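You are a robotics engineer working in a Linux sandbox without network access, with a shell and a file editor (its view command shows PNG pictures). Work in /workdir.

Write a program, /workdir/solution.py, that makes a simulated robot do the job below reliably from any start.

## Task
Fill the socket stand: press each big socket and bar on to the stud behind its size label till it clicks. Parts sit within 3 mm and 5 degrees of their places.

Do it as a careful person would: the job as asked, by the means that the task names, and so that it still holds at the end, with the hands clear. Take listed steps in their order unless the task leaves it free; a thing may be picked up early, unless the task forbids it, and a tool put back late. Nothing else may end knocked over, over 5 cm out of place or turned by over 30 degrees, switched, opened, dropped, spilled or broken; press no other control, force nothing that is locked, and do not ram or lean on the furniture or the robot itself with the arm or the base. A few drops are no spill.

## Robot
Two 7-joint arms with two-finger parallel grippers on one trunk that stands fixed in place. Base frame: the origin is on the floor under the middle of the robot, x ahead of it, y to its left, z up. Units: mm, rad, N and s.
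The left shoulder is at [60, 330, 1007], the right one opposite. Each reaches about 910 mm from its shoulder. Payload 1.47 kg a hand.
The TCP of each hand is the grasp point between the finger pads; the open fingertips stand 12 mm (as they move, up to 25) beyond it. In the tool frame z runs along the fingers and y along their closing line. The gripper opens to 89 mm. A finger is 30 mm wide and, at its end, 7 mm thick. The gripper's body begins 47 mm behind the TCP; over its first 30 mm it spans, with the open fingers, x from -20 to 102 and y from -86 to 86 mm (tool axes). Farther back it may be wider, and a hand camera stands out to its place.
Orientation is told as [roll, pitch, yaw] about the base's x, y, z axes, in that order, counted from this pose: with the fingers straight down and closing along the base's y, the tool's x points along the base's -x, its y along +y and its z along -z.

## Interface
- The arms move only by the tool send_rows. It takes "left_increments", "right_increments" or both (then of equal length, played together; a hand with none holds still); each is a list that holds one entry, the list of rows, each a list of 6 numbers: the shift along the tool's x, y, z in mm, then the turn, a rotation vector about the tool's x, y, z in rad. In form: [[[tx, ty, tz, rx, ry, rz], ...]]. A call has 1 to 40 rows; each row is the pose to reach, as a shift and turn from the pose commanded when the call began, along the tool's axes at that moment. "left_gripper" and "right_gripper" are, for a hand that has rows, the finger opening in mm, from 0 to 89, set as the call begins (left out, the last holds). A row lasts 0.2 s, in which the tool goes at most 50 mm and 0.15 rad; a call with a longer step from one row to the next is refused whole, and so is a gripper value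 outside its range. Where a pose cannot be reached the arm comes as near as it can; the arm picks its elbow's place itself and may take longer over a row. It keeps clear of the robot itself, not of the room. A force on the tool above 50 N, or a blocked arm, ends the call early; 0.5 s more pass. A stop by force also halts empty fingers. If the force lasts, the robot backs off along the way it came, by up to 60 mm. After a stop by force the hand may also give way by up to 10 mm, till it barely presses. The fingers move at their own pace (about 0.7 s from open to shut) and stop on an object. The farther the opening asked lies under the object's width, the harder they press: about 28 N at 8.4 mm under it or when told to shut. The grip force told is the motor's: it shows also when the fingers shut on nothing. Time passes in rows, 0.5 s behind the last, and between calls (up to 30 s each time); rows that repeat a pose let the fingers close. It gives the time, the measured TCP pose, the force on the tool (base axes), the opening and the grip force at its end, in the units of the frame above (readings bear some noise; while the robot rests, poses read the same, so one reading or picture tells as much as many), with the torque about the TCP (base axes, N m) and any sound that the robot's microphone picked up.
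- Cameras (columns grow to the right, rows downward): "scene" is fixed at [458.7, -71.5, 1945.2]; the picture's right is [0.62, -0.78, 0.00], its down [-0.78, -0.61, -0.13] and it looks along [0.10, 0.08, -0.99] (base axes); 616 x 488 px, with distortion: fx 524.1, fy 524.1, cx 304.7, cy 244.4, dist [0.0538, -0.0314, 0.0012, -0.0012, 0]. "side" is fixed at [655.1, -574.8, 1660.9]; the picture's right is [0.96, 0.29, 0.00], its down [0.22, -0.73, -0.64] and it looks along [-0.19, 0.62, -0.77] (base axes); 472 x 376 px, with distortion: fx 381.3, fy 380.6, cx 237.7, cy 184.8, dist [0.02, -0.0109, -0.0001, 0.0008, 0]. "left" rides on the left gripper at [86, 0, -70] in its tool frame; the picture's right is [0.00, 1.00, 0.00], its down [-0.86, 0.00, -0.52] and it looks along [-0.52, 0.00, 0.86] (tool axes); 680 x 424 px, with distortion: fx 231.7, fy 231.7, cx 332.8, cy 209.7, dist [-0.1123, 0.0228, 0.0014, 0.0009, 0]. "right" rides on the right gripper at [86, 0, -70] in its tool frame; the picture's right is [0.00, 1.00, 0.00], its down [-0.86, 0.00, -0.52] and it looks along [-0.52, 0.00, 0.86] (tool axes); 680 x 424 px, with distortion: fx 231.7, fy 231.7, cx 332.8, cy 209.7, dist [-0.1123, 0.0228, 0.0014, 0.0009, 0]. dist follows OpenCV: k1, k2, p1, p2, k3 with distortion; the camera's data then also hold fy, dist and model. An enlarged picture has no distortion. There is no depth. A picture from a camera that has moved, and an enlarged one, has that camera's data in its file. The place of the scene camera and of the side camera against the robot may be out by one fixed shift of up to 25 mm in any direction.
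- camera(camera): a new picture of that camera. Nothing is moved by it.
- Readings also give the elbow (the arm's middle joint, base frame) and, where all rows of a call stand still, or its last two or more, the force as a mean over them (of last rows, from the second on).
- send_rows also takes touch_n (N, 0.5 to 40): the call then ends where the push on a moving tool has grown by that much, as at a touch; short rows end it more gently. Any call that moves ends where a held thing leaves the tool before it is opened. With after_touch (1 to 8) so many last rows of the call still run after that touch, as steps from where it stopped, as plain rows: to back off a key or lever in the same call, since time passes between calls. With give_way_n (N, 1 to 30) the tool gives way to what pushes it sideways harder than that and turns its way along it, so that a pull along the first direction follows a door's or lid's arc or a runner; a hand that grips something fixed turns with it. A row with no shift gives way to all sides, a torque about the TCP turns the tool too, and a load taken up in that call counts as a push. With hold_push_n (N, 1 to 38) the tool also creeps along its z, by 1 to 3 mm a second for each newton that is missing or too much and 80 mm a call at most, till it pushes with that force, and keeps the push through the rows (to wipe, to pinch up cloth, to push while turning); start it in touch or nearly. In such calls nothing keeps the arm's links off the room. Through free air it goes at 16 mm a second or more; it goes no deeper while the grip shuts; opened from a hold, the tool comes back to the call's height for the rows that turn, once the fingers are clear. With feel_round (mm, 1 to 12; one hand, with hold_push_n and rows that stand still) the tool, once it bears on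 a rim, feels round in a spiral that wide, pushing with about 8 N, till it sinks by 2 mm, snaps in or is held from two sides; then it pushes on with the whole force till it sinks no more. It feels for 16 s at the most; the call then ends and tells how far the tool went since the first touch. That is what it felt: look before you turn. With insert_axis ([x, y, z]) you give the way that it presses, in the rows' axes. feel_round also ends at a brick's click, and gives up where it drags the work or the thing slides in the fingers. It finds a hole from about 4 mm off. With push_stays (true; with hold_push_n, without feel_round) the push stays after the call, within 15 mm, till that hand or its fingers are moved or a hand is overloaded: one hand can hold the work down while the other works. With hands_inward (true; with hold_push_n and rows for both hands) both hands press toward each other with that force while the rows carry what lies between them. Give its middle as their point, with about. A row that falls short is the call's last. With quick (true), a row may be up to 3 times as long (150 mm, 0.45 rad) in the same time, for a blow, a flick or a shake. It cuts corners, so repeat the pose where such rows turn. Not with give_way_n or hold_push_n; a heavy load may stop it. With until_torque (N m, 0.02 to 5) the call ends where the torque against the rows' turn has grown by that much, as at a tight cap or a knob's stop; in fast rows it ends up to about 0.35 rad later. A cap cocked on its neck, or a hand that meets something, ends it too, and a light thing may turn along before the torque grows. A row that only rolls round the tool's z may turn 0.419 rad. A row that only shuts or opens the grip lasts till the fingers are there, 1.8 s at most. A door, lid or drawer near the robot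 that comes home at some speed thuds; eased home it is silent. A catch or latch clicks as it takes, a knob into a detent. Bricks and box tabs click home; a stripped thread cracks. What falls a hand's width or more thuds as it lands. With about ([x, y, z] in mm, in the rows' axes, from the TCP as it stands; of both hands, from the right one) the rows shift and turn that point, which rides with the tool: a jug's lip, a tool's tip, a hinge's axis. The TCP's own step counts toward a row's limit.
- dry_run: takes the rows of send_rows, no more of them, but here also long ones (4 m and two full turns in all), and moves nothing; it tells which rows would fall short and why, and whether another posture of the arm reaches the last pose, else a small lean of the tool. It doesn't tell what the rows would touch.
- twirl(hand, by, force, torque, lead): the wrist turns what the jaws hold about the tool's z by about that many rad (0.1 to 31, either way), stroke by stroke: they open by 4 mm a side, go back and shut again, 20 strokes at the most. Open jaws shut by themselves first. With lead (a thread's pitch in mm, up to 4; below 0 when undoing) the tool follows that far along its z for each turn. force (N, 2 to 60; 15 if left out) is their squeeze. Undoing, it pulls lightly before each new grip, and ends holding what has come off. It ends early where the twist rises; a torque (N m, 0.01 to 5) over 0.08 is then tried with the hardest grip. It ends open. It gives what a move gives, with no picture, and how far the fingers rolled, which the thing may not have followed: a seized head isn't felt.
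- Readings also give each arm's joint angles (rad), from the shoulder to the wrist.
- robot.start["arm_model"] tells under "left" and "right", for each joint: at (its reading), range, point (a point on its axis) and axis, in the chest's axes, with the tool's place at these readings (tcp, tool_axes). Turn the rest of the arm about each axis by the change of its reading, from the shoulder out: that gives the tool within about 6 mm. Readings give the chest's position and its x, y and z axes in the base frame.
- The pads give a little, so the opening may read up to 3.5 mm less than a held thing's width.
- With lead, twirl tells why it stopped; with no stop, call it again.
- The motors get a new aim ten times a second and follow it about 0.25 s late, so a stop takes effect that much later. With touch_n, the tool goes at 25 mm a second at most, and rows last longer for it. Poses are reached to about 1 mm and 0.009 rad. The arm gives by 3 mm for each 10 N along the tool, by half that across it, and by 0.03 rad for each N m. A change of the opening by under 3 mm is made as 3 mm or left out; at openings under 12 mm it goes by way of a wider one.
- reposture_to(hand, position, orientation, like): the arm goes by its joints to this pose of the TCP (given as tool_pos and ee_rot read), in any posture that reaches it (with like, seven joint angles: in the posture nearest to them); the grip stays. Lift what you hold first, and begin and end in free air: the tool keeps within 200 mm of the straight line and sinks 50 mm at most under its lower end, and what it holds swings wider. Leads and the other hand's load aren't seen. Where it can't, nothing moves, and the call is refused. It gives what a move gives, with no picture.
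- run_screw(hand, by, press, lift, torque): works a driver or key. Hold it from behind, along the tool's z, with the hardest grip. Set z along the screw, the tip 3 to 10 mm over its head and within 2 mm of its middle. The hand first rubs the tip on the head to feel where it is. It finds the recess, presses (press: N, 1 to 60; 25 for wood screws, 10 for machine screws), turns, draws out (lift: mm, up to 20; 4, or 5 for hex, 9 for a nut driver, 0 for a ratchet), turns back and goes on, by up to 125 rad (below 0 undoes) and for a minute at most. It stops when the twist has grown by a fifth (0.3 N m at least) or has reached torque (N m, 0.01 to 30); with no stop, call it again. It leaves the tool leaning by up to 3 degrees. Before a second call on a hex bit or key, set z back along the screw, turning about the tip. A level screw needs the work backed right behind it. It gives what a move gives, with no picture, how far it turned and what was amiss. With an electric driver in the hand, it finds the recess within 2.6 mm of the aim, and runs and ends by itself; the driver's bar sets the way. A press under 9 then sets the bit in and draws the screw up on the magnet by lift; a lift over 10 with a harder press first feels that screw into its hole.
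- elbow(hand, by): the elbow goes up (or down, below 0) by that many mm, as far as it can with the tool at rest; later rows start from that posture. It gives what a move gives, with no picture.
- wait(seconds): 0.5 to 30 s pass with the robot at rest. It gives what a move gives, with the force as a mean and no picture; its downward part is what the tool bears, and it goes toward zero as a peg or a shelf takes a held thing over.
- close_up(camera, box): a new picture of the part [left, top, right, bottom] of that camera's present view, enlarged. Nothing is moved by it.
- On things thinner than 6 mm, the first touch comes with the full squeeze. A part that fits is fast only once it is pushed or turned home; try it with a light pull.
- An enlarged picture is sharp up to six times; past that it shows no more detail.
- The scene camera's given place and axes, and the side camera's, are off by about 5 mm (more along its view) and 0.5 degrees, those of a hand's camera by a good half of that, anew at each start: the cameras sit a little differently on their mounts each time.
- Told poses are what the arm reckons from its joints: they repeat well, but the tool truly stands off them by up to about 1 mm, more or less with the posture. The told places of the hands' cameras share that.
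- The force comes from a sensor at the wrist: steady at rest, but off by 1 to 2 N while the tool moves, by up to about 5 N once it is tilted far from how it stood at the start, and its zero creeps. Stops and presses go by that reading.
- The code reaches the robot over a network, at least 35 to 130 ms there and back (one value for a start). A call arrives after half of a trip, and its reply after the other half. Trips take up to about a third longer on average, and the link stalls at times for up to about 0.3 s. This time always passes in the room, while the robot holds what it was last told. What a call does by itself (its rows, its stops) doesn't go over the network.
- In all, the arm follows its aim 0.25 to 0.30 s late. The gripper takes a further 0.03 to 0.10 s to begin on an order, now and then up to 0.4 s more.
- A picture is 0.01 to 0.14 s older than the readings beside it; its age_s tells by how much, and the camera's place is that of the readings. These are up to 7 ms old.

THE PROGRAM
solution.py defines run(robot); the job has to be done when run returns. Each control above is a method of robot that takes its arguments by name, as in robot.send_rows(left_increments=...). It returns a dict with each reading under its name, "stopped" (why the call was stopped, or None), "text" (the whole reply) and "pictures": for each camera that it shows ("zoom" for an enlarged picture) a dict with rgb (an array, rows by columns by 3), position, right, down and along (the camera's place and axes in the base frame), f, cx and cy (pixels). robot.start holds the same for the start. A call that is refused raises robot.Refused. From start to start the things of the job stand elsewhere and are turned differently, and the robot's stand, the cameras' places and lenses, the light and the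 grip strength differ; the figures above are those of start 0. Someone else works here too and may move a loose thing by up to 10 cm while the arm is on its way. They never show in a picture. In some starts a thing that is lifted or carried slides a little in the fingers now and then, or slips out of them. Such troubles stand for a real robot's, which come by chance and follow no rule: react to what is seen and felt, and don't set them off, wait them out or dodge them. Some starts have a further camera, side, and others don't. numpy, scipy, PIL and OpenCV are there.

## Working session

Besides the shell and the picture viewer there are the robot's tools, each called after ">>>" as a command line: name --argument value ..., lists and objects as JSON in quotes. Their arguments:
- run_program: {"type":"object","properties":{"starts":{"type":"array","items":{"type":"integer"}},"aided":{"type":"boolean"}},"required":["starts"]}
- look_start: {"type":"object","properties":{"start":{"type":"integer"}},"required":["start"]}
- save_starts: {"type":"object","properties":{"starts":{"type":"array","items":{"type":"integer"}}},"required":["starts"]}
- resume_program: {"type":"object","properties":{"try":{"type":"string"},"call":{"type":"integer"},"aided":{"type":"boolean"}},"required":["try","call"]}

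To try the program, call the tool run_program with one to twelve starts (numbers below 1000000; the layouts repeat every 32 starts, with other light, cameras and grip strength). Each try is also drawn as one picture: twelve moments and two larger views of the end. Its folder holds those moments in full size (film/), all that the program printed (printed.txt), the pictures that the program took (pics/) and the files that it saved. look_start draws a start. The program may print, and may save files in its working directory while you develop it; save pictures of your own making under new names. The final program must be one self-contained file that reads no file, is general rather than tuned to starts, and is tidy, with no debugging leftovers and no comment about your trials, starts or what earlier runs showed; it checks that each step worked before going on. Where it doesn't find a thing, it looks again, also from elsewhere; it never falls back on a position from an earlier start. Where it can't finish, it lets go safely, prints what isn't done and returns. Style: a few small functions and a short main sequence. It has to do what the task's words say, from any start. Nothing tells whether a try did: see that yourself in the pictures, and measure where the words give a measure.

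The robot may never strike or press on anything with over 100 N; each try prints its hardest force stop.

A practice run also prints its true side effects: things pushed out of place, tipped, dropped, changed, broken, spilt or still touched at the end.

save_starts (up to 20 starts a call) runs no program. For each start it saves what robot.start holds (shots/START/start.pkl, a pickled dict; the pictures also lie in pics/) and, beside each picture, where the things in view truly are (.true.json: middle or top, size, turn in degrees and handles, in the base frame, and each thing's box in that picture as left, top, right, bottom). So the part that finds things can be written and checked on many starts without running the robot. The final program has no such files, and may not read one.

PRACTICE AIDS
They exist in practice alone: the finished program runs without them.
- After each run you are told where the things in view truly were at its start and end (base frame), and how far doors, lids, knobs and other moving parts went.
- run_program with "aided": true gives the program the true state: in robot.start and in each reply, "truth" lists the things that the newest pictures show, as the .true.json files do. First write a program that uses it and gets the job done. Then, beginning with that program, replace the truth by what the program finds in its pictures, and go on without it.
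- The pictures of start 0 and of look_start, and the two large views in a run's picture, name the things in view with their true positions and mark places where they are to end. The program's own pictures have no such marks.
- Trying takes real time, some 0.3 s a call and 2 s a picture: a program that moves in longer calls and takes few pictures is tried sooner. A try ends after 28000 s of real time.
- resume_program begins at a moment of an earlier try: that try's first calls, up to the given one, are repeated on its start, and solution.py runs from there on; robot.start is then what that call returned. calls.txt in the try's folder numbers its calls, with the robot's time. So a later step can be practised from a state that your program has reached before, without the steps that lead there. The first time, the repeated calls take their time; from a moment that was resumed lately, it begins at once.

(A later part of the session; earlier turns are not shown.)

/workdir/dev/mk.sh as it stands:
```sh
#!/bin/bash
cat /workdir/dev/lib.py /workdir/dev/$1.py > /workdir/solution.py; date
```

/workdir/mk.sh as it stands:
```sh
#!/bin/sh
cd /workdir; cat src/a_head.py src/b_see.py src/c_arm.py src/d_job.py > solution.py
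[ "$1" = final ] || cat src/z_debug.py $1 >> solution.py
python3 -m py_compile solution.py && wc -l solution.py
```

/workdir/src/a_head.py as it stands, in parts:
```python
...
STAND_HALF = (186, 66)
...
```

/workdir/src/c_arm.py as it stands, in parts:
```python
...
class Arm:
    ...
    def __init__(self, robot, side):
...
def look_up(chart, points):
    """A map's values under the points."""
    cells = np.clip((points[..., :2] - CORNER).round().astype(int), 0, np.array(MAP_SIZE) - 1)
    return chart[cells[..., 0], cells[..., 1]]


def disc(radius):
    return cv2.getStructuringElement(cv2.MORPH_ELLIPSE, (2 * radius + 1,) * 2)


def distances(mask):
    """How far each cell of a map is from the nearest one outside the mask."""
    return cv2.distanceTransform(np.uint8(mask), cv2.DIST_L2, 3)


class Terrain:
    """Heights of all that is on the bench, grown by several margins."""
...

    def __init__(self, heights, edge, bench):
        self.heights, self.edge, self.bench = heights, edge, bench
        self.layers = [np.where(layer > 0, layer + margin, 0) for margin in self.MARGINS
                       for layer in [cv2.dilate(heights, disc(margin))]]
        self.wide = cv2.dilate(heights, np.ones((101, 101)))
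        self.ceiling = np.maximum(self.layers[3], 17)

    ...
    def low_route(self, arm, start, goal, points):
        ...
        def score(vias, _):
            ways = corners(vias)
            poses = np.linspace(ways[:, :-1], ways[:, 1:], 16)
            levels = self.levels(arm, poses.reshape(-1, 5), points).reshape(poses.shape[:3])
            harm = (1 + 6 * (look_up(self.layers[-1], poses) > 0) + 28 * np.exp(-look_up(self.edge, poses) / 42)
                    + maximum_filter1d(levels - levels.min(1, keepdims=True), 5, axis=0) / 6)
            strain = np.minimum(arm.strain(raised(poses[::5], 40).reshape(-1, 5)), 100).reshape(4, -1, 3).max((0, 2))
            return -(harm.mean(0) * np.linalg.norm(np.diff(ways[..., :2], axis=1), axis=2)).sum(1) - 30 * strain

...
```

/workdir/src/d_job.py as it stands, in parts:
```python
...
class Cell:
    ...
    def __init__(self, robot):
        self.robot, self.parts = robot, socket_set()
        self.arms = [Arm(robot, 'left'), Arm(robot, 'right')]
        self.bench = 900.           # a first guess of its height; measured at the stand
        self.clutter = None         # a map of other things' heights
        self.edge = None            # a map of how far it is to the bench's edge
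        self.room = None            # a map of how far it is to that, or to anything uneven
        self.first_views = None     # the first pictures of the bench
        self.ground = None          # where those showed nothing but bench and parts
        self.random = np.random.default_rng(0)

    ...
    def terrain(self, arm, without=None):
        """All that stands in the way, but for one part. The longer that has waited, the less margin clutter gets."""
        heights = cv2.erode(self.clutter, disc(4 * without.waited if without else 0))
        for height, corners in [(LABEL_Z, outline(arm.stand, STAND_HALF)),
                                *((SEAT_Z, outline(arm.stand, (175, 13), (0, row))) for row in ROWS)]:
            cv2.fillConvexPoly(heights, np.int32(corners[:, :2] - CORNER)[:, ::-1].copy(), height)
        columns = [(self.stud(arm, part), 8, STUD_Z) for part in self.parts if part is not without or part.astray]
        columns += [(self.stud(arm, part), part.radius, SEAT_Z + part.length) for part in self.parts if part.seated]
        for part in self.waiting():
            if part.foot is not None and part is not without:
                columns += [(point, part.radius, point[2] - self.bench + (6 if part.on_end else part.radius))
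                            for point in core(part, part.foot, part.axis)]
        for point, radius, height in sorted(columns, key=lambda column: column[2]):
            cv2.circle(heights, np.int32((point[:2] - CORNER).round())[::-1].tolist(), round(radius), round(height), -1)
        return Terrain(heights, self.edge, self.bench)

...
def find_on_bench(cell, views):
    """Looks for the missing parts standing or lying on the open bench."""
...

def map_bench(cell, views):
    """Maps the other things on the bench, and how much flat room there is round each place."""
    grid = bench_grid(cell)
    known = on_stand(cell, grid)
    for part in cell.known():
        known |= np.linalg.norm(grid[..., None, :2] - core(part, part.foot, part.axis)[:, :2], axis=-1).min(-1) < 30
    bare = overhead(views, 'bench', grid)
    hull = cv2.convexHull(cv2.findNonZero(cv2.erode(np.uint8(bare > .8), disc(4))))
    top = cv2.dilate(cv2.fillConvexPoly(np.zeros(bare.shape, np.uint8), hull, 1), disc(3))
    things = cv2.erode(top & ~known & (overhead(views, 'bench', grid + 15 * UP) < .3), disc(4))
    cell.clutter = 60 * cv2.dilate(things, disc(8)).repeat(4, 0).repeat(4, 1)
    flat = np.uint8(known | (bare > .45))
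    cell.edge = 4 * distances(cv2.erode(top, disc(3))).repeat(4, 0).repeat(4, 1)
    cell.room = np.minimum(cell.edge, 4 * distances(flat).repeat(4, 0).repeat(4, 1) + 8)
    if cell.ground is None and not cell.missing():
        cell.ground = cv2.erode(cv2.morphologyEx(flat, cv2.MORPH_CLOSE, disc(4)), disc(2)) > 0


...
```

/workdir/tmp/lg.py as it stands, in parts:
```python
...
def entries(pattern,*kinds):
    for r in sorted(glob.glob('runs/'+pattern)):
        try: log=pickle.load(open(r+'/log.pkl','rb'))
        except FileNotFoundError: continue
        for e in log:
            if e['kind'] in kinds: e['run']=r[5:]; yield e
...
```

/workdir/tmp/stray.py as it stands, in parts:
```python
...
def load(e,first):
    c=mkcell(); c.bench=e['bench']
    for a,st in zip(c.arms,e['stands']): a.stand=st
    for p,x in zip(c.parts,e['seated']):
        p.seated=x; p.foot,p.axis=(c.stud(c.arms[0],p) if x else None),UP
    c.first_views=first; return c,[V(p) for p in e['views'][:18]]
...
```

```bash
cd /workdir; sed -n 288,505p src/d_job.py
```

```text
HOVER = 45          # how far over a grasp the hand comes and goes


def spare(part):
    """How much wider than a part the fingers stand on their way down to it; less once it has proved hard to take."""
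    return max(12 - 2 * max(part.setbacks - 1, 0), 7)


def upright_grasps(part):
    """Grasps of an upright part, with its rim level with the TCP."""
    place = part.foot + (part.length + 1 - 12 * part.is_bar) * part.axis
    return combine([place], np.arange(0, 360, 5), (0, 10, 20, 30, -10, -20))


def lying_grasp(part, bench, turn, pitch, shift=0, depth=16):
    """The grasp of a lying part, turned so far from its heading, with the fingertips that far below its axis."""
    tip, slant = fingertip(part.length if turn % 180 else 2 * part.radius), np.radians(pitch)
    yaw = azimuth(part.axis) + turn
    held = part.foot + part.length / (2 if turn % 180 else 2.2) * part.axis + shift * heading(yaw)
    held[2] += shift * heading(yaw) @ part.axis * part.axis[2]
    height = max(bench + 2.5, held[2] - depth) + tip * np.cos(slant) + 15 * abs(np.sin(slant))
    return np.r_[(held - (height - held[2]) * np.tan(slant) * heading(yaw))[:2], height, yaw, pitch]


def righting_grasps(part, bench):
    """The two grasps from which a quarter turn of pitch stands a lying part on its foot."""
    grasps = np.array([lying_grasp(part, bench, turn, pitch) for turn, pitch in ((0, -30), (180, 60))])
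    grasps[:, :2] = (part.foot + max(29, part.length / 2 + 7) * part.axis)[:2]
    return grasps


def rate(arm, terrain, poses, points):
    """The cost of each pose for coming down on it from above."""
    costs = np.maximum(arm.strain(poses), arm.strain(raised(poses, HOVER)))
    fine = np.isfinite(costs)
    if fine.any():
        costs[fine] += terrain.crowding(arm, poses[fine], points)
    return costs


def stud_poses(arm, stand, part, grip):
    """The four poses that hold the part home on its stud."""
    return arm.unwound(grip.poses(placed(stand, [*part.stud, SEAT_Z]), stand[3] - grip.turn + np.arange(0, 360, 90)))


def bench_pose(cell, arm, terrain, part, grip):
    """The best pose for setting a held part down where its next step is easy, or None."""
    spots = lattice(np.arange(300, 800, 20), np.arange(-600, 601, 20), [cell.bench]).reshape(-1, 3)
    room = look_up(np.minimum(distances(terrain.heights == 0), cell.room), spots)
    flat = grip.axis[2] < .7

    def stretch(taker, points, easy=630):
        return np.maximum(np.linalg.norm(points - taker.shoulder, axis=-1) - easy, 0) ** 2 / 3000

    costs = stretch(arm, spots, 540) if flat else stretch(arm, spots, 670 + 2 * grip.pitch) + np.min(
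        [stretch(taker, spots) + stretch(taker, cell.stud(taker, part)) for taker in cell.arms], 0)
    costs += np.maximum(70 - room, 0) / 8 + np.linalg.norm(spots - part.foot, axis=1) / 150
    costs[room < part.length / 2 * flat + 25] = np.inf
    best = np.argsort(costs)[np.r_[:80, 80:400:6]]
    yaws = np.tile(np.arange(0, 360, 20), len(best))
    spots, costs = spots[best].repeat(18, 0), costs[best].repeat(18)
    if flat:
        axes = heading(yaws + azimuth(grip.axis))
        spots = spots + part.radius * UP - part.length / 2 * axes
        after = [righting_grasps(replace(part, foot=foot, axis=axis), cell.bench)[0] for foot, axis in zip(spots, axes)]
        costs += np.minimum(rate(arm, terrain, arm.unwound(after), hand_points(2 * part.radius + 12)), 30)
    poses = arm.unwound(grip.poses(spots, yaws))
    costs += rate(arm, terrain, raised(poses, 5), hand_points(grip.width(part) + 12))
    return poses[costs.argmin()] if np.isfinite(costs.min()) else None


@dataclass
class Way:
    """A way to take a part one step on."""
    cost: float
    arm: Arm
    grasp: np.ndarray
    step: str           # 'seat' it, 'stand' it on the bench or 'lay' it there
    goal: np.ndarray = None


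def poor_hold(part, grasps):
    """A cost for pads that would cover little of a lying part's axis."""
    line = (part.foot + np.arange(3, part.length - 2)[:, None] * part.axis - grasps[:, None, :3]) @ tool_axes(grasps)
    tip = fingertip(Grip.of(part, grasps[0]).width(part))
    covered = ((np.abs(line[..., 0]) < 13) & (line[..., 2] < tip - 2) & (line[..., 2] > -10)).sum(1)
    return np.where(covered < 8, np.inf, np.maximum(18 - covered, 0) / 2)


def rated(arm, terrain, part, grasps, costs, step):
    """The grasps as ways to that step, at these costs and what it takes to get the open fingers there."""
    grasps = arm.unwound(grasps)
    costs = costs + rate(arm, terrain, grasps, hand_points(Grip.of(part, grasps[0]).width(part) + spare(part)))
    for failed in part.fumbled:
        apart = grasps[:, :3] - failed[:3] + (tool_axes(grasps) - tool_axes(failed)) @ (0, 0, 20)
        unlike = np.linalg.norm(apart, axis=1) / 30 + np.abs(wrap(grasps[:, 3] - failed[3], 180)) / 60
        costs += 8 * np.maximum(1 - unlike, 0)
    return [Way(cost, arm, grasp, step) for cost, grasp in zip(costs, grasps) if np.isfinite(cost)]


def lying_ways(cell, arm, terrain, part):
    """Ways to stand a lying part up, and dearer ones, off its middle or shallow if need be, to lay it elsewhere."""
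    ways = [] if part.astray else rated(arm, terrain, part, righting_grasps(part, cell.bench), 0, 'stand')
    for turn in range(0, 360, 90 if part.length < 80 else 180):
        play = 9 if turn % 180 else part.length / 2.2 - 5
        options = lattice(range(-30, 61, 15), np.linspace(-play, play, 7), (16, 8, 5)).reshape(-1, 3)
        grasps = np.array([lying_grasp(part, cell.bench, turn, *option) for option in options])
        costs = 7 + 3 * part.relays + turn % 180 / 30 + np.abs(options - (0, 0, 16)) @ (1 / 30, 1 / 6, 1 / 4)
        ways += rated(arm, terrain, part, grasps, costs + poor_hold(part, grasps), 'lay')
    return ways


def overturned_ways(cell, arm, terrain, part):
    """Ways to lay down a part that stands on its head: those that would stand it there, played backwards."""
    flat = replace(part, foot=(cell.bench + part.radius) * UP, axis=heading(0.))
    grips = [Grip.of(flat, grasp).levelled(True) for grasp in righting_grasps(flat, cell.bench)]
    grasps = [grip.poses(part.foot + part.length * part.axis, range(0, 360, 10)) for grip in grips]
    return rated(arm, terrain, part, np.vstack(grasps), 0, 'lay')


def upright_ways(cell, arm, terrain, part):
    """Ways to take an upright part to its stud, and dearer ones to stand it somewhere better."""
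    grasps = upright_grasps(part)
    picks = rated(arm, terrain, part, grasps, (grasps[:, 4] / 16) ** 2, 'stand')
    ways = [replace(way, cost=way.cost + 10 + 3 * part.relays) for way in picks]
    if picks and not part.astray:
        homes = np.array([stud_poses(arm, arm.stand, part, Grip.of(part, way.grasp)) for way in picks])
        costs = rate(arm, terrain, homes.reshape(-1, 5), hand_points(2 * part.radius + LET_GO_BY)).reshape(-1, 4)
        ways += [Way(way.cost + costs[k, j], arm, way.grasp, 'seat', homes[k, j])
                 for k, way in enumerate(picks) for j in range(4)]
    return ways


def plan(cell, part):
    """The cheapest way to take a part one step on; dear ones are taken only after it has had to wait."""
    terrains = {arm: cell.terrain(arm, part) for arm in cell.arms}
    ways_for = upright_ways if part.upright else overturned_ways if part.on_end else lying_ways
    ways = [way for arm in cell.arms for way in ways_for(cell, arm, terrains[arm], part)
            if way.cost < 12 + 8 * part.setbacks]
    for _ in range(12):
        if not ways:
            break
        best = min(ways, key=lambda way: way.cost)
        arm, grip = best.arm, Grip.of(part, best.grasp).levelled(best.step != 'lay')
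        if best.goal is None:
            best.goal = bench_pose(cell, arm, terrains[arm], part, grip)
        if best.goal is not None:
            cell.make_room(arm)
            route = terrains[arm].low_route(arm, best.grasp, best.goal, grip.points(part))
            if arm.reaches(np.vstack([raised(best.grasp, HOVER), best.grasp, route[:-2:3], route[-2:]])):
                return best
        ways = [way for way in ways
                if (way.arm, way.step) != (arm, best.step) or np.abs(way.grasp - best.grasp)[3:].max() > 8]
    raise Blocked(f'no clear way to take {part.name}')


# ---------------------------------------------------------------- handling

HANGS = (6.5, 10.5)     # this far above home, a part has found its stud but is turned against it
# Where a part is tried on its stud: shifted along and across the pads, and turned.
PROBES = [(0, 0, 0), (2.5, 0, 0), (-2.5, 0, 0), (0, 2.5, 0), (0, -2.5, 0), (0, 0, 6), (0, 0, -6), (5, 0, 0), (-5, 0, 0)]


def aim(arm, part):
    """Checks from just above a part that it is still there; gives how far off it stands."""
    view = arm.look(part.foot + part.axis * part.length / 2, 2.5)
    if part.on_end:
        seen = sightings([view], part, around(part, part, arm.stand[2], 6, 2), (1.5, 1, .8, .7, .7, .7), 1)
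        if seen and seen[0][0] > .18:
            return seen[0][2] - part.foot
    elif not view.like('bench', core(part, part.foot, part.axis)[None]).mean() > .6:
        return np.zeros(3)
    raise Setback(f'{part.name} is gone')


def pick(cell, arm, part, grasp):
    """Closes the fingers on a part and gives how it sits in them."""
    width = Grip.of(part, grasp).width(part)
    cell.travel(arm, raised(grasp, HOVER), width + spare(part))
    off = np.zeros(3) if part.astray else aim(arm, part)
    grasp, part.foot = grasp + np.r_[off, 0, 0], part.foot + off
    arm.settle()
    part.fumbled.append(grasp)
    arm.go(raised(grasp, HOVER - 10))
    if arm.move(grasp, stride=5, touch_n=5) and arm.pose[2] > grasp[2] + 3:
        raise Setback(f'the fingers met something over {part.name}')
    arm.set_gap(0)
    if not -4.5 - 2 * (part.radius - part.top_radius) < arm.opening() - width < 2 + 3 * part.astray:
        raise Setback(f'the fingers did not close on {part.name}')
    part.fumbled.clear()
    grip = Grip.of(part, np.r_[arm.measured()[:4], grasp[4]])
    grip.foot[1] = -grip.axis[1] * part.length / 2
    return grip


def carry(cell, arm, part, grip, goal):
    arm.go(cell.terrain(arm, part).low_route(arm, arm.pose, goal, grip.points(part)), stride=20)


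def let_go(arm, by):
    arm.set_gap(arm.opening() + by)
    arm.go(raised(arm.pose, HOVER))


def set_down(cell, arm, part, grip, goal):
    """Carries a part to a place on the bench and lets go once it touches."""
    carry(cell, arm, part, grip, raised(goal, 25))
    arm.move(raised(goal, -15), stride=2, touch_n=3)
    turn = Rotation.from_euler('z', goal[3], degrees=True)
    part.foot, part.axis, part.astray = goal[:3] + turn.apply(grip.foot), turn.apply(grip.axis), False
    let_go(arm, 12)


def push(arm, zero, force, lowest):
    """Presses down step by step, giving way sideways, until a click, that force or that height."""
    for _ in range(20):
        if arm.clicked or arm.force()[2] - zero[2] > force or arm.measured()[2] < lowest:
            break
```

```bash
cd /workdir; cat src/b_see.py; cat tmp/real_routes.py tmp/where.py tmp/ev.sh
```

```text
# ---------------------------------------------------------------- seeing

def likeness(relative, kind, f):
    """Maps of how much each pixel looks like bench, metal or a band's colour, from 0 to 1."""
    light = relative.mean(2)
    shares = relative / (3 * light[..., None])
    if kind == 'bench':
        return {kind: np.minimum(2 - np.linalg.norm(shares - 1 / 3, axis=2) / .025, 5 * light - 2)}
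    if kind == 'metal':
        return {kind: (shares[..., 2] - shares[..., 0]) / .16}
    if kind == 'black':
        return {kind: (.65 - light) / .35}
    if kind == 'white':     # told by its black digits
        size = round(f / 75) | 1
        paper = cv2.morphologyEx(light, cv2.MORPH_CLOSE, np.ones((size, size)))
        plain = (paper > .5) & (np.abs(shares[..., 1] - .325) < .04) & (shares[..., 2] > .28)
        return {kind: 3 * cv2.GaussianBlur(np.maximum(.9 - light / paper, 0) * plain, None, size / 3.5)}
    greys = np.linspace((.333, .333, .333), (.257, .313, .43), 5)
    vivid = {name: float(np.linalg.norm(greys - colour, axis=1).min()) for name, colour in COLOURS.items()}
    near = {name: 1 - np.linalg.norm(shares - np.float32(COLOURS[name]), axis=2) / vivid[name] for name in COLOURS}
    nearest = np.max(list(near.values()), 0)
    return {name: np.minimum(1.15 * like, 1) * np.where(like < nearest, .3, 1) for name, like in near.items()}


class View:
    """An undistorted picture, with its camera's place corrected by the mount (shift, rotation vector)."""

    def __init__(self, picture, mount=np.zeros(6), wood=WOOD):
        self.picture, self.rgb, self.maps = picture, picture['rgb'], {}
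        self.corners = None     # where it shows the stand's corners
        pixels = np.float32(self.rgb[::4, ::4]).reshape(-1, 3) + 1
        bare = np.ptp(np.log(pixels / wood), axis=1) < .13
        self.wood = np.median(pixels[bare], 0) if bare.mean() > .03 else wood
        self.remount(mount)

    def remount(self, mount):
        axes = np.array([self.picture[name] for name in ('right', 'down', 'along')])
        self.mount, self.eye = mount, self.picture['position'] + mount[:3] @ axes
        self.axes = Rotation.from_rotvec(mount[3:], degrees=True).as_matrix() @ axes
        return self

    def project(self, points):
        seen, lens = (points - self.eye) @ self.axes.T, self.picture
        return seen[..., :2] / np.maximum(seen[..., 2:], 1) * lens['f'] + (lens['cx'], lens['cy'])

    def frames(self, pixels, margin=0):
        (height, width), x, y = self.rgb.shape[:2], pixels[..., 0], pixels[..., 1]
        return (x > margin) & (y > margin) & (x < width - 1 - margin) & (y < height - 1 - margin)

    def shows(self, points):
        return self.frames(self.project(points), 5)

    def sample(self, image, points):
        """The image's values at a two-dimensional array of points; NaN outside the picture."""
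        pixels = np.float32(self.project(points))
        values = np.float32(cv2.remap(image, pixels, None, cv2.INTER_LINEAR))
        values[~self.frames(pixels)] = np.nan
        return values

    def like(self, kind, points, blur=0):
        """How much the points look like that kind of thing."""
        if kind not in self.maps:
            for name, like in likeness((np.float32(self.rgb) + 1) / self.wood, kind, self.picture['f']).items():
                self.maps[name] = np.uint8(255 * np.clip(like, 0, 1))
        return self.sample(cv2.GaussianBlur(self.maps[kind], None, blur) if blur else self.maps[kind], points) / 255

    def contrast(self, kind, inner, outer):
        return self.like(kind, inner) - self.like(kind, outer)


class Change(View):
    """The edges that a view of the stand shows and an earlier one did not, leaving out the known parts."""

    def __init__(self, view, earlier, known):
        super().__init__(view.picture, view.mount, view.wood)
        warp = cv2.getPerspectiveTransform(np.float32(earlier.corners), np.float32(view.corners))
        rgb = cv2.warpPerspective(earlier.rgb, warp, view.rgb.shape[1::-1], borderMode=cv2.BORDER_REPLICATE)
        self.pair = view, View(dict(view.picture, rgb=rgb), view.mount, earlier.wood)
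        self.blind = np.zeros(rgb.shape[:2], np.float32)
        for part in known:
            ring = Rotation.align_vectors(part.axis, UP)[0].apply(heading(np.arange(0, 360, 20))) * (part.radius + 2)
            ends = part.foot + np.vstack([ring, ring + (part.length + 1) * part.axis])
            cv2.fillConvexPoly(self.blind, cv2.convexHull(np.int32(view.project(ends))), np.nan)
        self.tones = [np.log(cv2.GaussianBlur(np.float32(one.rgb), None, .6) / one.wood + .12) for one in self.pair]
        now, before = (np.hypot(*np.gradient(tones, axis=(0, 1))).max(2) for tones in self.tones)
        self.busy = cv2.GaussianBlur(np.clip(10 * (now - cv2.dilate(before, np.ones((3, 3)))) - .15, 0, 1), None, 4)

    def like(self, kind, points, blur=0):
        """How thick the new edges lie round the points."""
        return self.sample(self.busy + self.blind, points)

    def contrast(self, kind, inner, outer):
        if kind == 'metal':
            now, before = (self.sample(tones, inner) - self.sample(tones, outer) for tones in self.tones)
            new = np.clip(4 * np.minimum(np.abs(now), np.abs(now - before)).max(-1) - .12, 0, 1)
        else:
            now, before = (view.contrast(kind, inner, outer) for view in self.pair)
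            new = now - np.maximum(before, 0)
        return new + self.sample(self.blind, inner) + self.sample(self.blind, outer)


def edges(part, rise, width, count):
    """A part's visible edges as (likeness, points just inside, points just outside).

    Their x points towards the camera and their z along the part, which rises by that much of its length.
    """
    def arc(radius, s, half):
        return heading(np.linspace(-half, half, count)) * radius + s * UP

    def flanks(start, end, grow):
        s = np.repeat(np.linspace(start, end, count // 2), 2)
        return np.c_[0 * s, (part.radius_at(s) + grow) * np.resize([1, -1], len(s)), s]

    def band(grow):
        along = grow * (1.5 if abs(rise) > .7 else 1)
        return np.vstack([arc(part.radius, 6 - along, 55), arc(part.radius, 20 + along, 55), flanks(9, 17, grow)])

    def shaft(grow):
        return flanks(23, part.length - (15 if part.is_bar else 3), grow - .7)

    def ends(grow):
        return np.vstack([arc(part.radius, -grow, 40), arc(part.rim, part.length + grow, 40)])

    found = [(part.colour, band(-width), band(width))]
    if part.colour == 'white':
        found = [('white', arc(part.radius, BAND, 45), arc(part.radius, 2, 45))]
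    if abs(rise) > .7:
        radius, s = (part.rim, part.length) if rise > 0 else (part.radius, 0)
        return found + [('metal', *(arc(radius + grow, s, 180 - 180 / count) for grow in (-width, width)))]
    return found + [('metal', shaft(-width), shaft(width)), ('metal', ends(-1.3 * width), ends(1.3 * width))]


def match(views, part, feet, axes, width, count=8):
    """How well the views show the part at each of the poses: the geometric mean of its edges' contrasts."""
    model = edges(part, axes[0, 2], width, count)
    total, weight = np.full((len(model), len(feet)), .02), np.full((len(model), len(feet)), .1)
    for view in views:
        seen = np.flatnonzero(view.shows(feet + BAND * axes))
        if not len(seen):
            continue
        foot, axis = feet[seen], axes[seen]
        side = np.cross(axis, unit(view.eye - foot))
        slant = np.clip(np.linalg.norm(side, axis=1) / .3 - .7, 0, 1)
        frames = np.stack([np.cross(unit(side), axis), unit(side), axis], 1)
        for k, (kind, inner, outer) in enumerate(model):
            contrast = view.contrast(kind, *(foot[:, None] + points @ frames for points in (inner, outer)))
            trust = np.isfinite(contrast).mean(1) * (1 if kind == 'metal' else slant ** 2)
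            total[k, seen] += trust * np.nan_to_num(contrast).mean(1)
            weight[k, seen] += trust
    return np.maximum(total / weight, .01).prod(0) ** (1 / len(model))


def climb(score, start, spread, widths):
    """Maximises score(candidates, width) by random search in a shrinking range; gives (value, best)."""
    random, best = np.random.default_rng(0), start
    for step, width in enumerate(widths):
        tries = best + random.normal(size=(40 * np.count_nonzero(spread), len(best))) * spread * .65 ** step
        tries[0] = best
        best = tries[np.argsort(-score(tries, width))[:3]].mean(0)
    return score(best[None], widths[-1])[0], best


def standing(part, places, bench, upright):
    """Spots of a part on its foot or its head. A spot is the middle of its band, and its axis' heading and slope."""
    return combine(places, [bench + (BAND if upright else part.length - BAND)], [0], [90 if upright else -90])


def lying(part, places, bench, headings=np.arange(0, 360, 15)):
    """Spots of a part that lies flat."""
    height = bench + part.radius + (part.shoulder - BAND) * part.droop
    return combine(places, [height], headings, [-np.degrees(part.droop)])


def sightings(views, part, spots, widths, most):
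    """The best few separate poses of a part near the spots, as (score, part, foot, axis)."""
    def poses(tries):
        slopes = np.radians(tries[:, 4:])
        axes = heading(tries[:, 3]) * np.cos(slopes) + UP * np.sin(slopes)
        return tries[:, :3] - BAND * axes, axes

    def score(tries, width):
        return match(views, part, *poses(tries), width, 8 if len(tries) > 200 else 16)

    found, batches = [], [spots[first:first + 9000] for first in range(0, len(spots), 9000)]
    values = np.array([value for batch in batches for value in score(batch, 2.5)])
    while len(found) < most and values.max(initial=0) > .1:
        start = spots[values.argmax()]
        values[np.linalg.norm(spots[:, :2] - start[:2], axis=1) < 15] = 0
        value, best = climb(score, start, (np.ptp(spots, axis=0) > 0) * (2, 2, 2, 6, 6), widths)
        (foot,), (axis,) = poses(best[None])
        found.append((value, part, foot, axis))
    return found


def overhead(views, kind, points, blur=0):
    """A map of a likeness at the points, averaged over the views that show them."""
    layers = np.array([view.like(kind, points, blur) for view in views])
    return np.nansum(layers, 0) / np.maximum(np.isfinite(layers).sum(0), 1)


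def core(part, foot, axis):
    """Points along a part's axis."""
    return foot + np.linspace(6, part.length - 6, 12)[:, None] * axis


def overlap(a, b):
    """Whether two (part, foot, axis) would fill the same space."""
    return np.linalg.norm(core(*a)[:, None] - core(*b), axis=2).min() < 16


def read_digits(view, part, foot, axis):
    """The direction of a flat of an upright part's square, from the digits printed over each, and how sure it is."""
    angles = azimuth(view.eye - foot) + np.arange(-60, 61)
    tilt = Rotation.from_rotvec(np.cross(UP, axis))
    points = foot + tilt.apply(heading(angles)) * part.radius + np.linspace(7, 19, 25)[:, None, None] * axis
    band = np.nan_to_num(np.log(view.sample(view.rgb, points).mean(2) + 1))
    ink = np.abs(band - cv2.blur((band[:1] + band[-1:]) / 2, (21, 1))).max(0)
    ink = np.minimum(ink, np.percentile(ink, 75))
    tries = lattice(np.arange(0, 90, .5), np.arange(16, 36, 2)).reshape(-1, 2)
    blocks = np.clip((tries[:, 1:] - np.abs(wrap(angles - tries[:, :1], 90))) / 3 + .5, 0, 1)
    fit = unit(blocks - blocks.mean(1, keepdims=True)) @ unit(ink - ink.mean())
    return tries[fit.argmax(), 0] + .5, fit.max()


def slide(before, after, part):
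    """How far an upright part, seen first where it was taken, has sunk in the fingers, and how sure that is."""
    def pattern(view, points):
        image = cv2.GaussianBlur(np.log(np.nan_to_num(view.sample(view.rgb, points)) + 30), None, 1)
        strength = np.hypot(*np.gradient(image, axis=(0, 1))).max(2).ravel() ** .5
        return unit(strength - strength.mean())

    rim = part.rim
    patch = lattice(np.arange(-rim - 1, rim + 12, .4), np.arange(-.7 * rim, .7 * rim, .4), [part.length])
    patch = placed([*part.foot, azimuth(before.eye - part.foot)], patch[:, :, 0])
    carried = (patch - before.eye) @ before.axes.T @ after.axes + after.eye
    depths = np.arange(-8, 25, .5)
    fit = np.array([pattern(after, carried - depth * UP) for depth in depths]) @ pattern(before, patch)
    return depths[fit.argmax()], fit.max()


def bench_colour(views, stand):
    """The bench's colour in these views, taken from round the stand."""
    patch = lattice(np.arange(-260, 261, 8), np.arange(-80, 111, 8), [0])[:, :, 0]
    outside = (np.abs(patch[..., :2]) > np.array(STAND_HALF) + 12).any(-1)
    return np.nanmedian(np.vstack([view.sample(view.rgb, placed(stand, patch))[outside] for view in views]), 0)


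def rough_stand(view, parts, near, reach, yaws):
    """The stand's frame to a few mm, by matching a drawing of it within reach of a point."""
    drawing = np.full((124, 44, 3), (1.3, 1.5, 1.8), np.float32)
    x, y = np.moveaxis(lattice(np.arange(-184.5, 186, 3), np.arange(-64.5, 66, 3)), 2, 0)
    for part in parts:
        paint = {'black': .7, 'white': 1.5}.get(part.colour) or 3.3 * np.array(COLOURS[part.colour])
        drawing[(abs(x - part.label[0]) < part.label_half) & (abs(y - part.label[1]) < 9)] = paint
        drawing[(abs(x - part.stud[0]) < 12) & (abs(y - part.stud[1]) < 12)] = .35
    drawing[(abs(x) > 183) | (abs(y) > 63)] = (.7, .35, .7)
    area = lattice(*(np.arange(1.5 - half - reach, half + reach, 3) for half in STAND_HALF), [LABEL_Z])[:, :, 0]
    found = []
    for yaw in yaws:
        seen = np.nan_to_num(view.sample(view.rgb, placed([*near[:3], yaw], area)) / view.wood, nan=1)
        fit = cv2.matchTemplate(seen, drawing, cv2.TM_CCOEFF_NORMED)
        shift = 3 * np.array(np.unravel_index(fit.argmax(), fit.shape)) - reach
        found.append((fit.max(), np.r_[placed([*near[:3], yaw], [*shift, 0]), yaw]))
    return max(found, key=lambda f: f[0])


def find_labels(view, parts, stand, reach=6):
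    """Pairs of a label's middle in the stand's frame and the pixel where the view shows it, found by its edges."""
    ink, pairs = np.float32(view.rgb.min(2)), []
    shifts = lattice(*[np.arange(-reach, reach + .1, .25)] * 2, [0]).reshape(-1, 1, 3)
    for part in parts:
        half = part.label_half
        sides = np.array([[(x, y, 0) for y in np.linspace(-6, 4, 8)] for x in (-half, half)]
                         + [[(x, -9, 0) for x in np.linspace(3 - half, half - 3, 8)]]) + part.label
        outward = np.array([[(-.7, 0, 0)], [(.7, 0, 0)], [(0, -.7, 0)]])
        if part.colour in ('white', 'pink') or not view.shows(placed(stand, sides)).all():
            continue
        paper, paint = (view.sample(ink, placed(stand, shifts + points.reshape(-1, 3)))
                        for points in (sides + outward, sides - outward))
        steps = np.nan_to_num((paper - paint) / (paper + paint + 22)).clip(1e-3).reshape(-1, 3, 8)
        fit = np.exp(np.log(steps).mean((1, 2)))
        best = shifts[fit.argmax(), 0]
        peak = (fit > .85 * fit.max()) & (np.abs(shifts[:, 0] - best).max(1) < 1)
        inside = placed(stand, sides - 1.6 * outward + best)
        colours = {name: np.nan_to_num(view.like(name, inside)).mean() for name in [*COLOURS, 'black']}
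        if fit.max() > .07 and np.abs(best).max() < reach and max(colours, key=colours.get) == part.colour:
            pairs.append((part.label, view.project(placed(stand, part.label + shifts[peak, 0].mean(0)))))
    return pairs


def label_errors(view, pairs, stand):
    """By how many mm each label is seen off the place that this frame of the stand gives it."""
    points = placed(stand, [label for label, _ in pairs])
    scale = np.linalg.norm(points - view.eye, axis=1, keepdims=True) / view.picture['f']
    return ((view.project(points) - [pixel for _, pixel in pairs]) * scale).ravel()

import sys; sys.path.insert(0,'tmp'); from stray import *
import os
def real(run):
    f='tmp/cs/first_%s.pkl'%run
    if not os.path.exists(f):
        e=next(entries(run,'survey')); c,views=load(e,None); off.find_on_bench(c,views); off.map_bench(c,views)
        pickle.dump(dict(e=dict(e,views=[]),found=[(p.foot,p.axis) for p in c.parts],clutter=c.clutter,room=c.room,edge=c.edge,bare=overhead(views,'bench',bench_grid(c))),open(f,'wb'))
    k=pickle.load(open(f,'rb')); c,_=load(k['e'],None); c.clutter,c.room,c.edge=k['clutter'],k['room'],k['edge']; c.bare=k['bare']
    for p,(fo,a) in zip(c.parts,k['found']): p.foot,p.axis=fo,a; p.yaw=k['e']['truth'][p.name]['yaw']
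    for a in c.arms: a.reaches=(lambda a:lambda g:np.isfinite(a.strain(g[-1:])).all() and (np.linalg.norm(a.wrist(np.vstack([np.linspace(p,q,10) for p,q in zip(g,g[1:])]))-a.shoulder,axis=1)<648).all())(a)
    return c
stats=[]
def draw(run):
    c=real(run); rng=np.random.default_rng(0); im=np.dstack([np.uint8(np.clip(c.terrain(c.arms[0]).heights*2.,0,255))]*3); im[(c.room<20)&(im[...,0]==0)]=(90,50,0); im[c.edge<=0]=(60,30,0)
    def advance(c,p):
        w=plan(c,p); g,goal=w.grasp,w.goal; grip=Grip.of(p,g).levelled(w.step!='lay')
        r=c.terrain(w.arm,p).low_route(w.arm,g,raised(goal,getattr(off,'OVER_STUD',32) if w.step=='seat' else 25),grip.points(p)); r=steps(np.vstack([g,r]),5,2)
        low=np.array([(q[:3]+grip.points(p)[-30:]@tool_axes(q).T)[:,2].min() for q in r])-900; on=on_stand(c,r[:,:3])
        stats.append((w.step=='seat',len(r),on.sum(),low[on].max(initial=0),low.max(),(look_up(c.edge,r)<60).sum(),(low*on).sum(),p.length,np.mean(low[~on])))
        for q,h in zip(r,low): cv2.circle(im,np.int32(q[:2]-CORNER)[::-1].tolist(),1,(255,255,0) if h<32 else (0,255,0) if h<45 else (0,255,255) if h<70 else (0,0,255),-1)
        if w.step=='seat': p.seated=True
        else:
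            turn=Rotation.from_euler('z',goal[3],degrees=True); was=p.upright; p.foot,p.axis=goal[:3]+turn.apply(grip.foot),turn.apply(grip.axis); p.relays=p.relays+1 if was==p.upright else 0; p.yaw=goal[3]+grip.turn+(0 if was else rng.uniform(0,90))
    off.advance=advance; off.fill(c)
    return im[100:650,400:1350][::-1,::-1]
if __name__=='__main__':
    ims=[draw(s) for s in sys.argv[1:]]
    S=np.array(stats,float)
    for name,m in (('short',(S[:,0]>0)&(S[:,7]<50)),('tall',(S[:,0]>0)&(S[:,7]>50)),('other',S[:,0]==0)):
        print(name,m.sum(),'len %.0f  over stand %.0f mm  top over stand %.0f (>70: %.0f%%)  top %.0f  near edge %.0f mm  area %.0f mean off stand %.0f'%(5*S[m,1].mean(),5*S[m,2].mean(),S[m,3].mean(),100*(S[m,3]>70).mean(),S[m,4].mean(),5*S[m,5].mean(),5*S[m,6].mean(),S[m,8].mean()))
    cv2.imwrite('tmp/m.png',np.vstack([np.hstack(ims[i:i+2]) for i in (0,2)]))
import sys; sys.path.insert(0,'tmp'); from stray import *
ims=[]
for a in sys.argv[1:]:
    run,n,x,y,z=a.split(':'); cen=np.array([x,y,z],float)
    e=[e for e in entries(run,'survey') if e['n']==int(n)][0]; views=[V(p) for p in e['views']]
    for v in sorted([v for v in views if v.shows(cen)],key=lambda v:np.linalg.norm(v.eye[:2]-cen[:2]))[:3]:
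        im=v.rgb[...,::-1].copy(); cv2.circle(im,np.int32(v.project(cen)).tolist(),25,(0,0,255),1); cv2.putText(im,a,(4,18),0,.6,(0,255,255),2); ims.append(im)
    while len(ims)%3: ims.append(ims[0]*0)
montage(ims,3,600,373)
#!/bin/sh
# condensed events of a run
grep -E "DROP|SURVEY|^==.*ASTRAY|^!!|BLOCKED|PRESSED|VERDICT" runs/$1/dbg.txt | sed -e 's/the \(left\|right\) arm was stopped: stopped in row [0-9]* ([a-z ]*):/\1:/' -e 's/; the commanded pose.*//' -e 's/ (the readings.*//' -e 's/  */ /g' | awk '!/^ SURVEY/ || !seen[substr($0,1,24)]++' | grep -v '^!! dropped' | cut -c1-${2:-130}
```

```bash
cd /workdir; cp -r src src_v024; ./mk.sh final >/dev/null; cat tmp/stray.py | head -40; time python3 tmp/real_routes.py 024_start70 024_start73 022_start26 022_start28; cp tmp/m.png tmp/routes_before.png
```

```text
import sys; sys.path.insert(0,'tmp'); from lg import *
import off
def V(p): return View(unpack(p),p['mount'],p.get('wood',WOOD))
def load(e,first):
    c=mkcell(); c.bench=e['bench']
    for a,st in zip(c.arms,e['stands']): a.stand=st
    for p,x in zip(c.parts,e['seated']):
        p.seated=x; p.foot,p.axis=(c.stud(c.arms[0],p) if x else None),UP
    c.first_views=first; return c,[V(p) for p in e['views'][:18]]
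def draw(v,p,f,a,im,col):
    for s in (0,p.length): cv2.circle(im,tuple(np.int32(v.project(f+s*a))),3,col,-1 if s==0 else 1)
    cv2.line(im,tuple(np.int32(v.project(f))),tuple(np.int32(v.project(f+p.length*a))),col,1)
if __name__=='__main__':
  ims=[]
  for pat in sys.argv[1:]:
    pat,*ns=pat.split(':'); first={}
    for e in entries(pat,'survey'):
        if e['run'] not in first: first[e['run']]=[V(p) for p in e['views'][:18]]; continue
        if ns and str(e['n']) not in ns: continue
        c,views=load(e,first[e['run']]); t0=time.time()
        off.find_on_bench(c,views); rec=[]; orig=off.assign
        def spy(cell,found,astray): rec.extend(found); orig(cell,found,astray)
        miss=c.missing(); off.assign=spy
        if miss: off.find_astray(c,views)
        off.assign=orig
        for p in c.waiting():
            t=e['truth'].get(p.name)
            if p not in miss:
                if t and np.linalg.norm(p.foot+p.axis*p.length/2-t['centre'])>5: print(e['run'],e['n'],p.name,'BENCH BAD',p.foot,t['centre'])
                continue
            mine=sorted([r for r in rec if r[1] is p],key=lambda r:-r[0])
            print(e['run'],e['n'],p.name,t and (t['centre'],t['tilt'],t['yaw']),'%.0fs'%(time.time()-t0),'GOT' if p.foot is not None else 'MISS',' | '.join('%.2f %s t%.0f h%.0f'%(s,(f+a*p.length/2-(t['centre'] if t else 0)).round(),np.degrees(np.arccos(a[2])),azimuth(a)) for s,_,f,a in mine[:3]),flush=True)
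            if t:
                cen=np.array(t['centre'],float)
                for v in sorted(views,key=lambda v:np.linalg.norm(v.eye[:2]-cen[:2]))[:2]:
                    im=v.picture['rgb'][...,::-1].copy()
                    if mine: draw(v,p,*mine[0][2:],im,(0,0,255))
                    x,y=np.int32(v.project(cen)); im=cv2.copyMakeBorder(im,400,400,400,400,0)[y+325:y+475,x+300:x+500].copy()
                    if im.size: cv2.putText(im,'%s %s'%(e['run'][4:].replace('start',''),p.name),(2,12),0,.4,(0,255,255),1); ims.append(im)
  if ims: montage(ims[:24],min(6,len(ims)),240,180)
short 32 len 453  over stand 118 mm  top over stand 55 (>70: 12%)  top 55  near edge 22 mm  area 6044 mean off stand 30
tall 28 len 455  over stand 63 mm  top over stand 55 (>70: 4%)  top 57  near edge 6 mm  area 3396 mean off stand 32
other 16 len 352  over stand 0 mm  top over stand 0 (>70: 0%)  top 31  near edge 78 mm  area 0 mean off stand 27
real	2m23.486s
user	2m18.749s
sys	0m5.151s
```

View /workdir/tmp/routes_before.png

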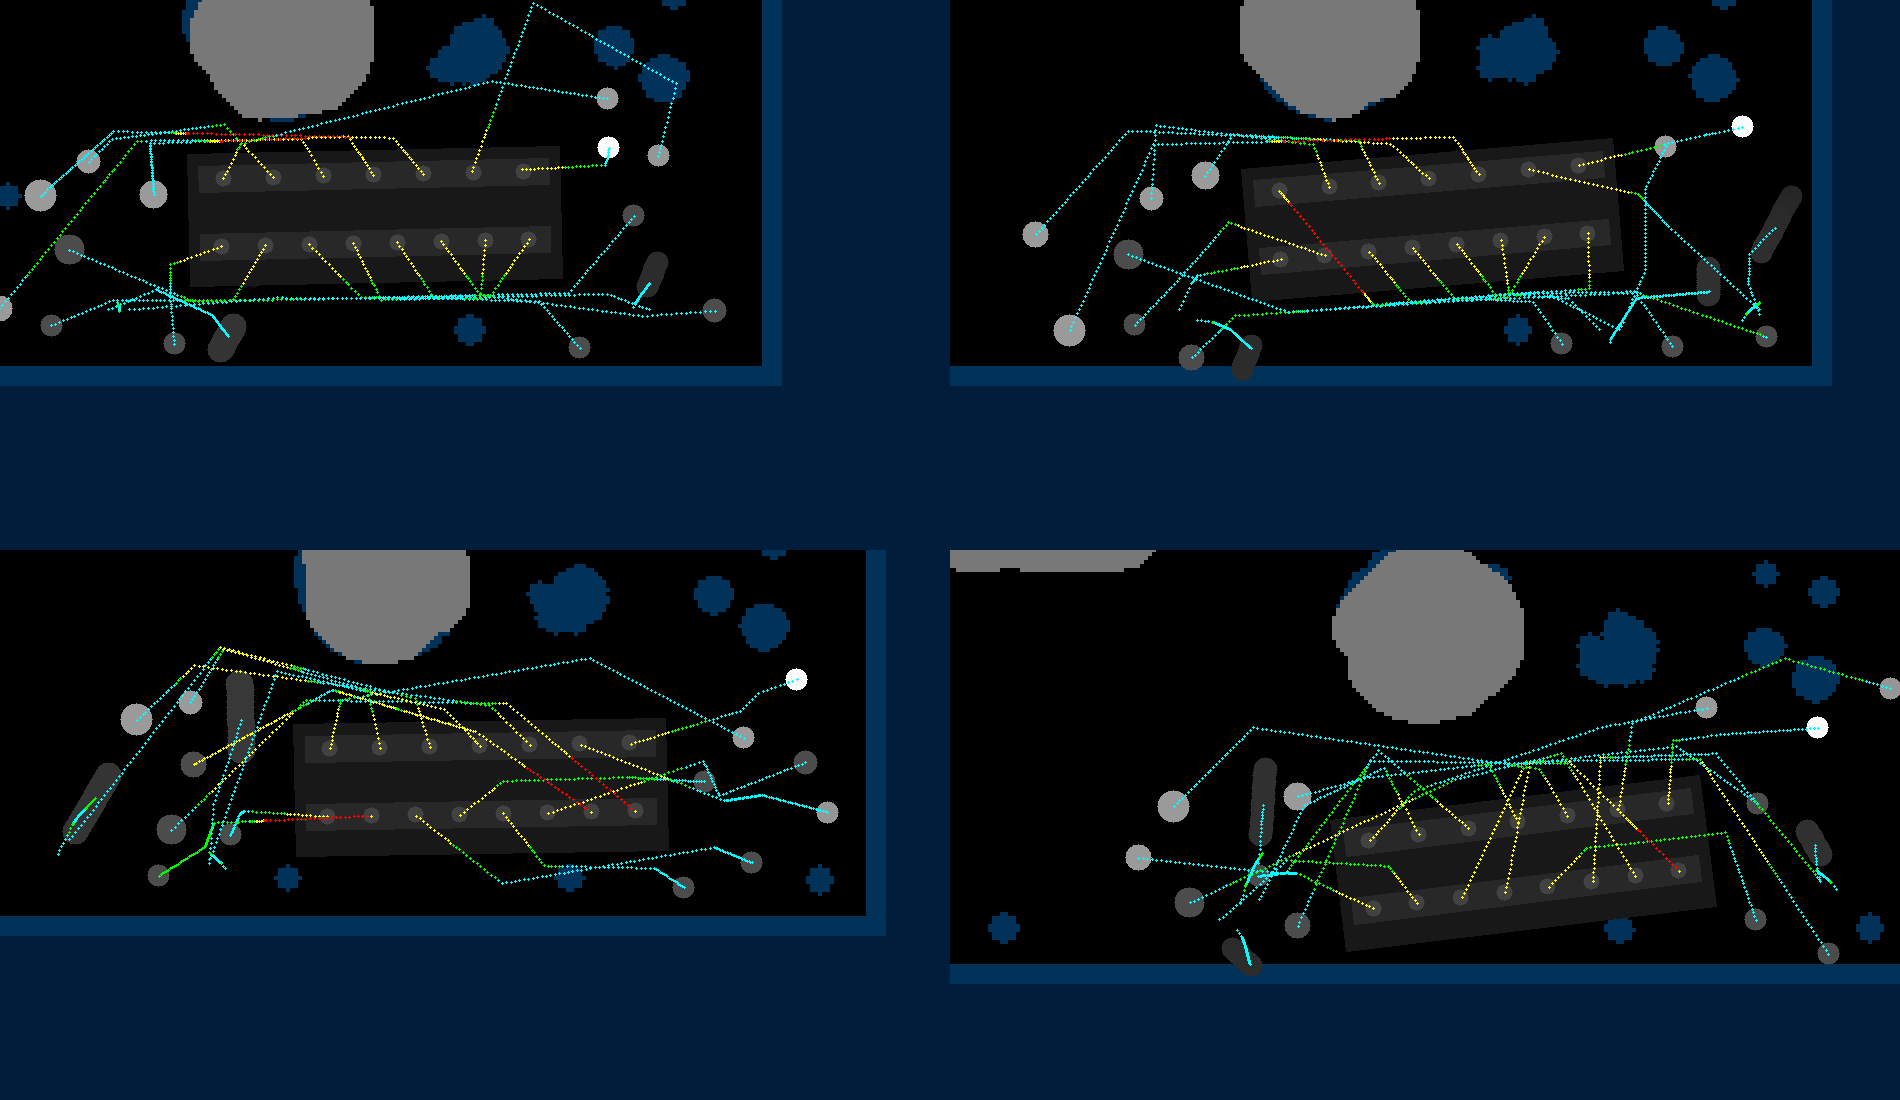

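```bash
cd /workdir; python3 - <<'E'
import re
p='src/c_arm.py'; s=open(p).read()
s=s.replace('''    def __init__(self, heights, edge, bench):
        self.heights, self.edge, self.bench = heights, edge, bench''','''    def __init__(self, heights, peril, bench):
        self.heights, self.peril, self.bench = heights, peril, bench''')
s=s.replace('''harm = (1 + 6 * (look_up(self.layers[-1], poses) > 0) + 28 * np.exp(-look_up(self.edge, poses) / 42)''','''harm = (1 + look_up(self.peril, poses) + 6 * (look_up(self.layers[-1], poses) > 0)''')
open(p,'w').write(s)
p='src/d_job.py'; s=open(p).read()
s=s.replace('''        self.edge = None            # a map of how far it is to the bench's edge
        self.room = None            # a map of how far it is to that, or to anything uneven
''','''        self.room = None            # a map of how far it is to the bench's edge or to anything uneven
        self.peril = None           # a map of how unwise it is to carry a part over each place
''')
s=s.replace("return Terrain(heights, self.edge, self.bench)","return Terrain(heights, self.peril, self.bench)")
s=s.replace('''    cell.edge = 4 * distances(cv2.erode(top, disc(3))).repeat(4, 0).repeat(4, 1)
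    cell.room = np.minimum(cell.edge, 4 * distances(flat).repeat(4, 0).repeat(4, 1) + 8)
''','''    edge = 4 * distances(cv2.erode(top, disc(3))).repeat(4, 0).repeat(4, 1)
    cell.room = np.minimum(edge, 4 * distances(flat).repeat(4, 0).repeat(4, 1) + 8)
    cell.peril = peril(edge, cell.room, cell.arms[0].stand)
''')
s=s.replace('''def map_bench(cell, views):''','''def peril(edge, room, stand):
    """Round parts are best kept from loose things and the bench's edge, and behind the stand, which would stop them."""
    behind = np.maximum(edge - look_up(edge, stand) + STAND_HALF[1] + 20, 0)
    return 40 * np.exp(-behind / 25) + 7 * np.exp(-edge / 180) + 6 * (room < 25)


def map_bench(cell, views):''')
open(p,'w').write(s)
p='tmp/real_routes.py'; s=open(p).read()
s=s.replace("c.bare=k['bare']","c.bare=k['bare']; c.peril=off.peril(c.edge,c.room,c.arms[0].stand)")
s=s.replace("e=next(entries(run,'survey')); c,views=load(e,None); off.find_on_bench(c,views); off.map_bench(c,views)","e=next(entries(run,'survey')); c,views=load(e,None); off.find_on_bench(c,views); pp=off.peril; off.peril=lambda e,r,s:(setattr(c,'edge',e),pp(e,r,s))[1]; off.map_bench(c,views); off.peril=pp")
open(p,'w').write(s)
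E
./mk.sh final; head -20 tmp/lg.py; grep -n "edge" tmp/plan32.py tmp/rescue_plan.py | head
```

```text
1414 solution.py
import sys; sys.path.insert(0,'tmp'); from off import *
import glob
def entries(pattern,*kinds):
    for r in sorted(glob.glob('runs/'+pattern)):
        try: log=pickle.load(open(r+'/log.pkl','rb'))
        except FileNotFoundError: continue
        for e in log:
            if e['kind'] in kinds: e['run']=r[5:]; yield e
def view(e): return View(unpack(e['view']),e['view']['mount'],e['view'].get('wood',WOOD))
def montage(ims,cols,w=560,h=350):
    ims=[cv2.resize(np.ascontiguousarray(i),(w,h),interpolation=cv2.INTER_AREA) for i in ims]
    while len(ims)%cols: ims.append(ims[0]*0)
    cv2.imwrite('tmp/m.png',np.vstack([np.hstack(ims[i:i+cols]) for i in range(0,len(ims),cols)]))
def shown(e):
    im=unpack(e['view'])['rgb'][...,::-1].copy(); cv2.putText(im,'%s #%d %s'%(e['run'],e['n'],e['part']),(4,18),0,.6,(0,255,255),2); return im
PARTS={p.name:p for p in socket_set()}
tmp/plan32.py:15:    top=cv2.fillConvexPoly(np.zeros(MAP_SIZE,np.uint8),cv2.convexHull(np.int32(np.vstack(c.ground)-CORNER)[:,::-1].copy()),1); c.edge=c.room=distances(cv2.dilate(top,disc(35)))-16
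```

```bash
cd /workdir; head -12 tmp/off.py; time python3 tmp/real_routes.py 024_start70 024_start73 022_start26 022_start28
```

```text
import sys,pickle,time,types
sys.path.insert(0,'.')
exec(''.join(open('src/%s.py'%n).read() for n in ('a_head','b_see','c_arm','d_job')))
np.set_printoptions(precision=1,suppress=True,linewidth=200)
NAMES=['short ten','short twelve','short thirteen','short fourteen','short fifteen','short seventeen','short nineteen','short twenty-two','deep thirteen','deep seventeen','deep nineteen','deep twenty-one','deep twenty-four','short half-inch bar','long half-inch bar']
def unpack(p): return dict(p,rgb=cv2.imdecode(p['jpg'],1))
def mkcell():
    r=types.SimpleNamespace(start=pickle.load(open('shots/0/start.pkl','rb'))); c=Cell(r); c.make_room=lambda a=None:None
    for a in c.arms: a.reaches=lambda g:True; a.pose=a.rest.copy()
    return c
if __name__=='__main__':
  for s in map(int,sys.argv[1:]):
short 32 len 462  over stand 221 mm  top over stand 59 (>70: 28%)  top 59  near edge 17 mm  area 11549 mean off stand 32
tall 28 len 446  over stand 75 mm  top over stand 56 (>70: 7%)  top 57  near edge 6 mm  area 4041 mean off stand 32
other 16 len 350  over stand 0 mm  top over stand 0 (>70: 0%)  top 32  near edge 79 mm  area 0 mean off stand 27
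real	2m5.030s
user	1m59.262s
sys	0m4.868s
```

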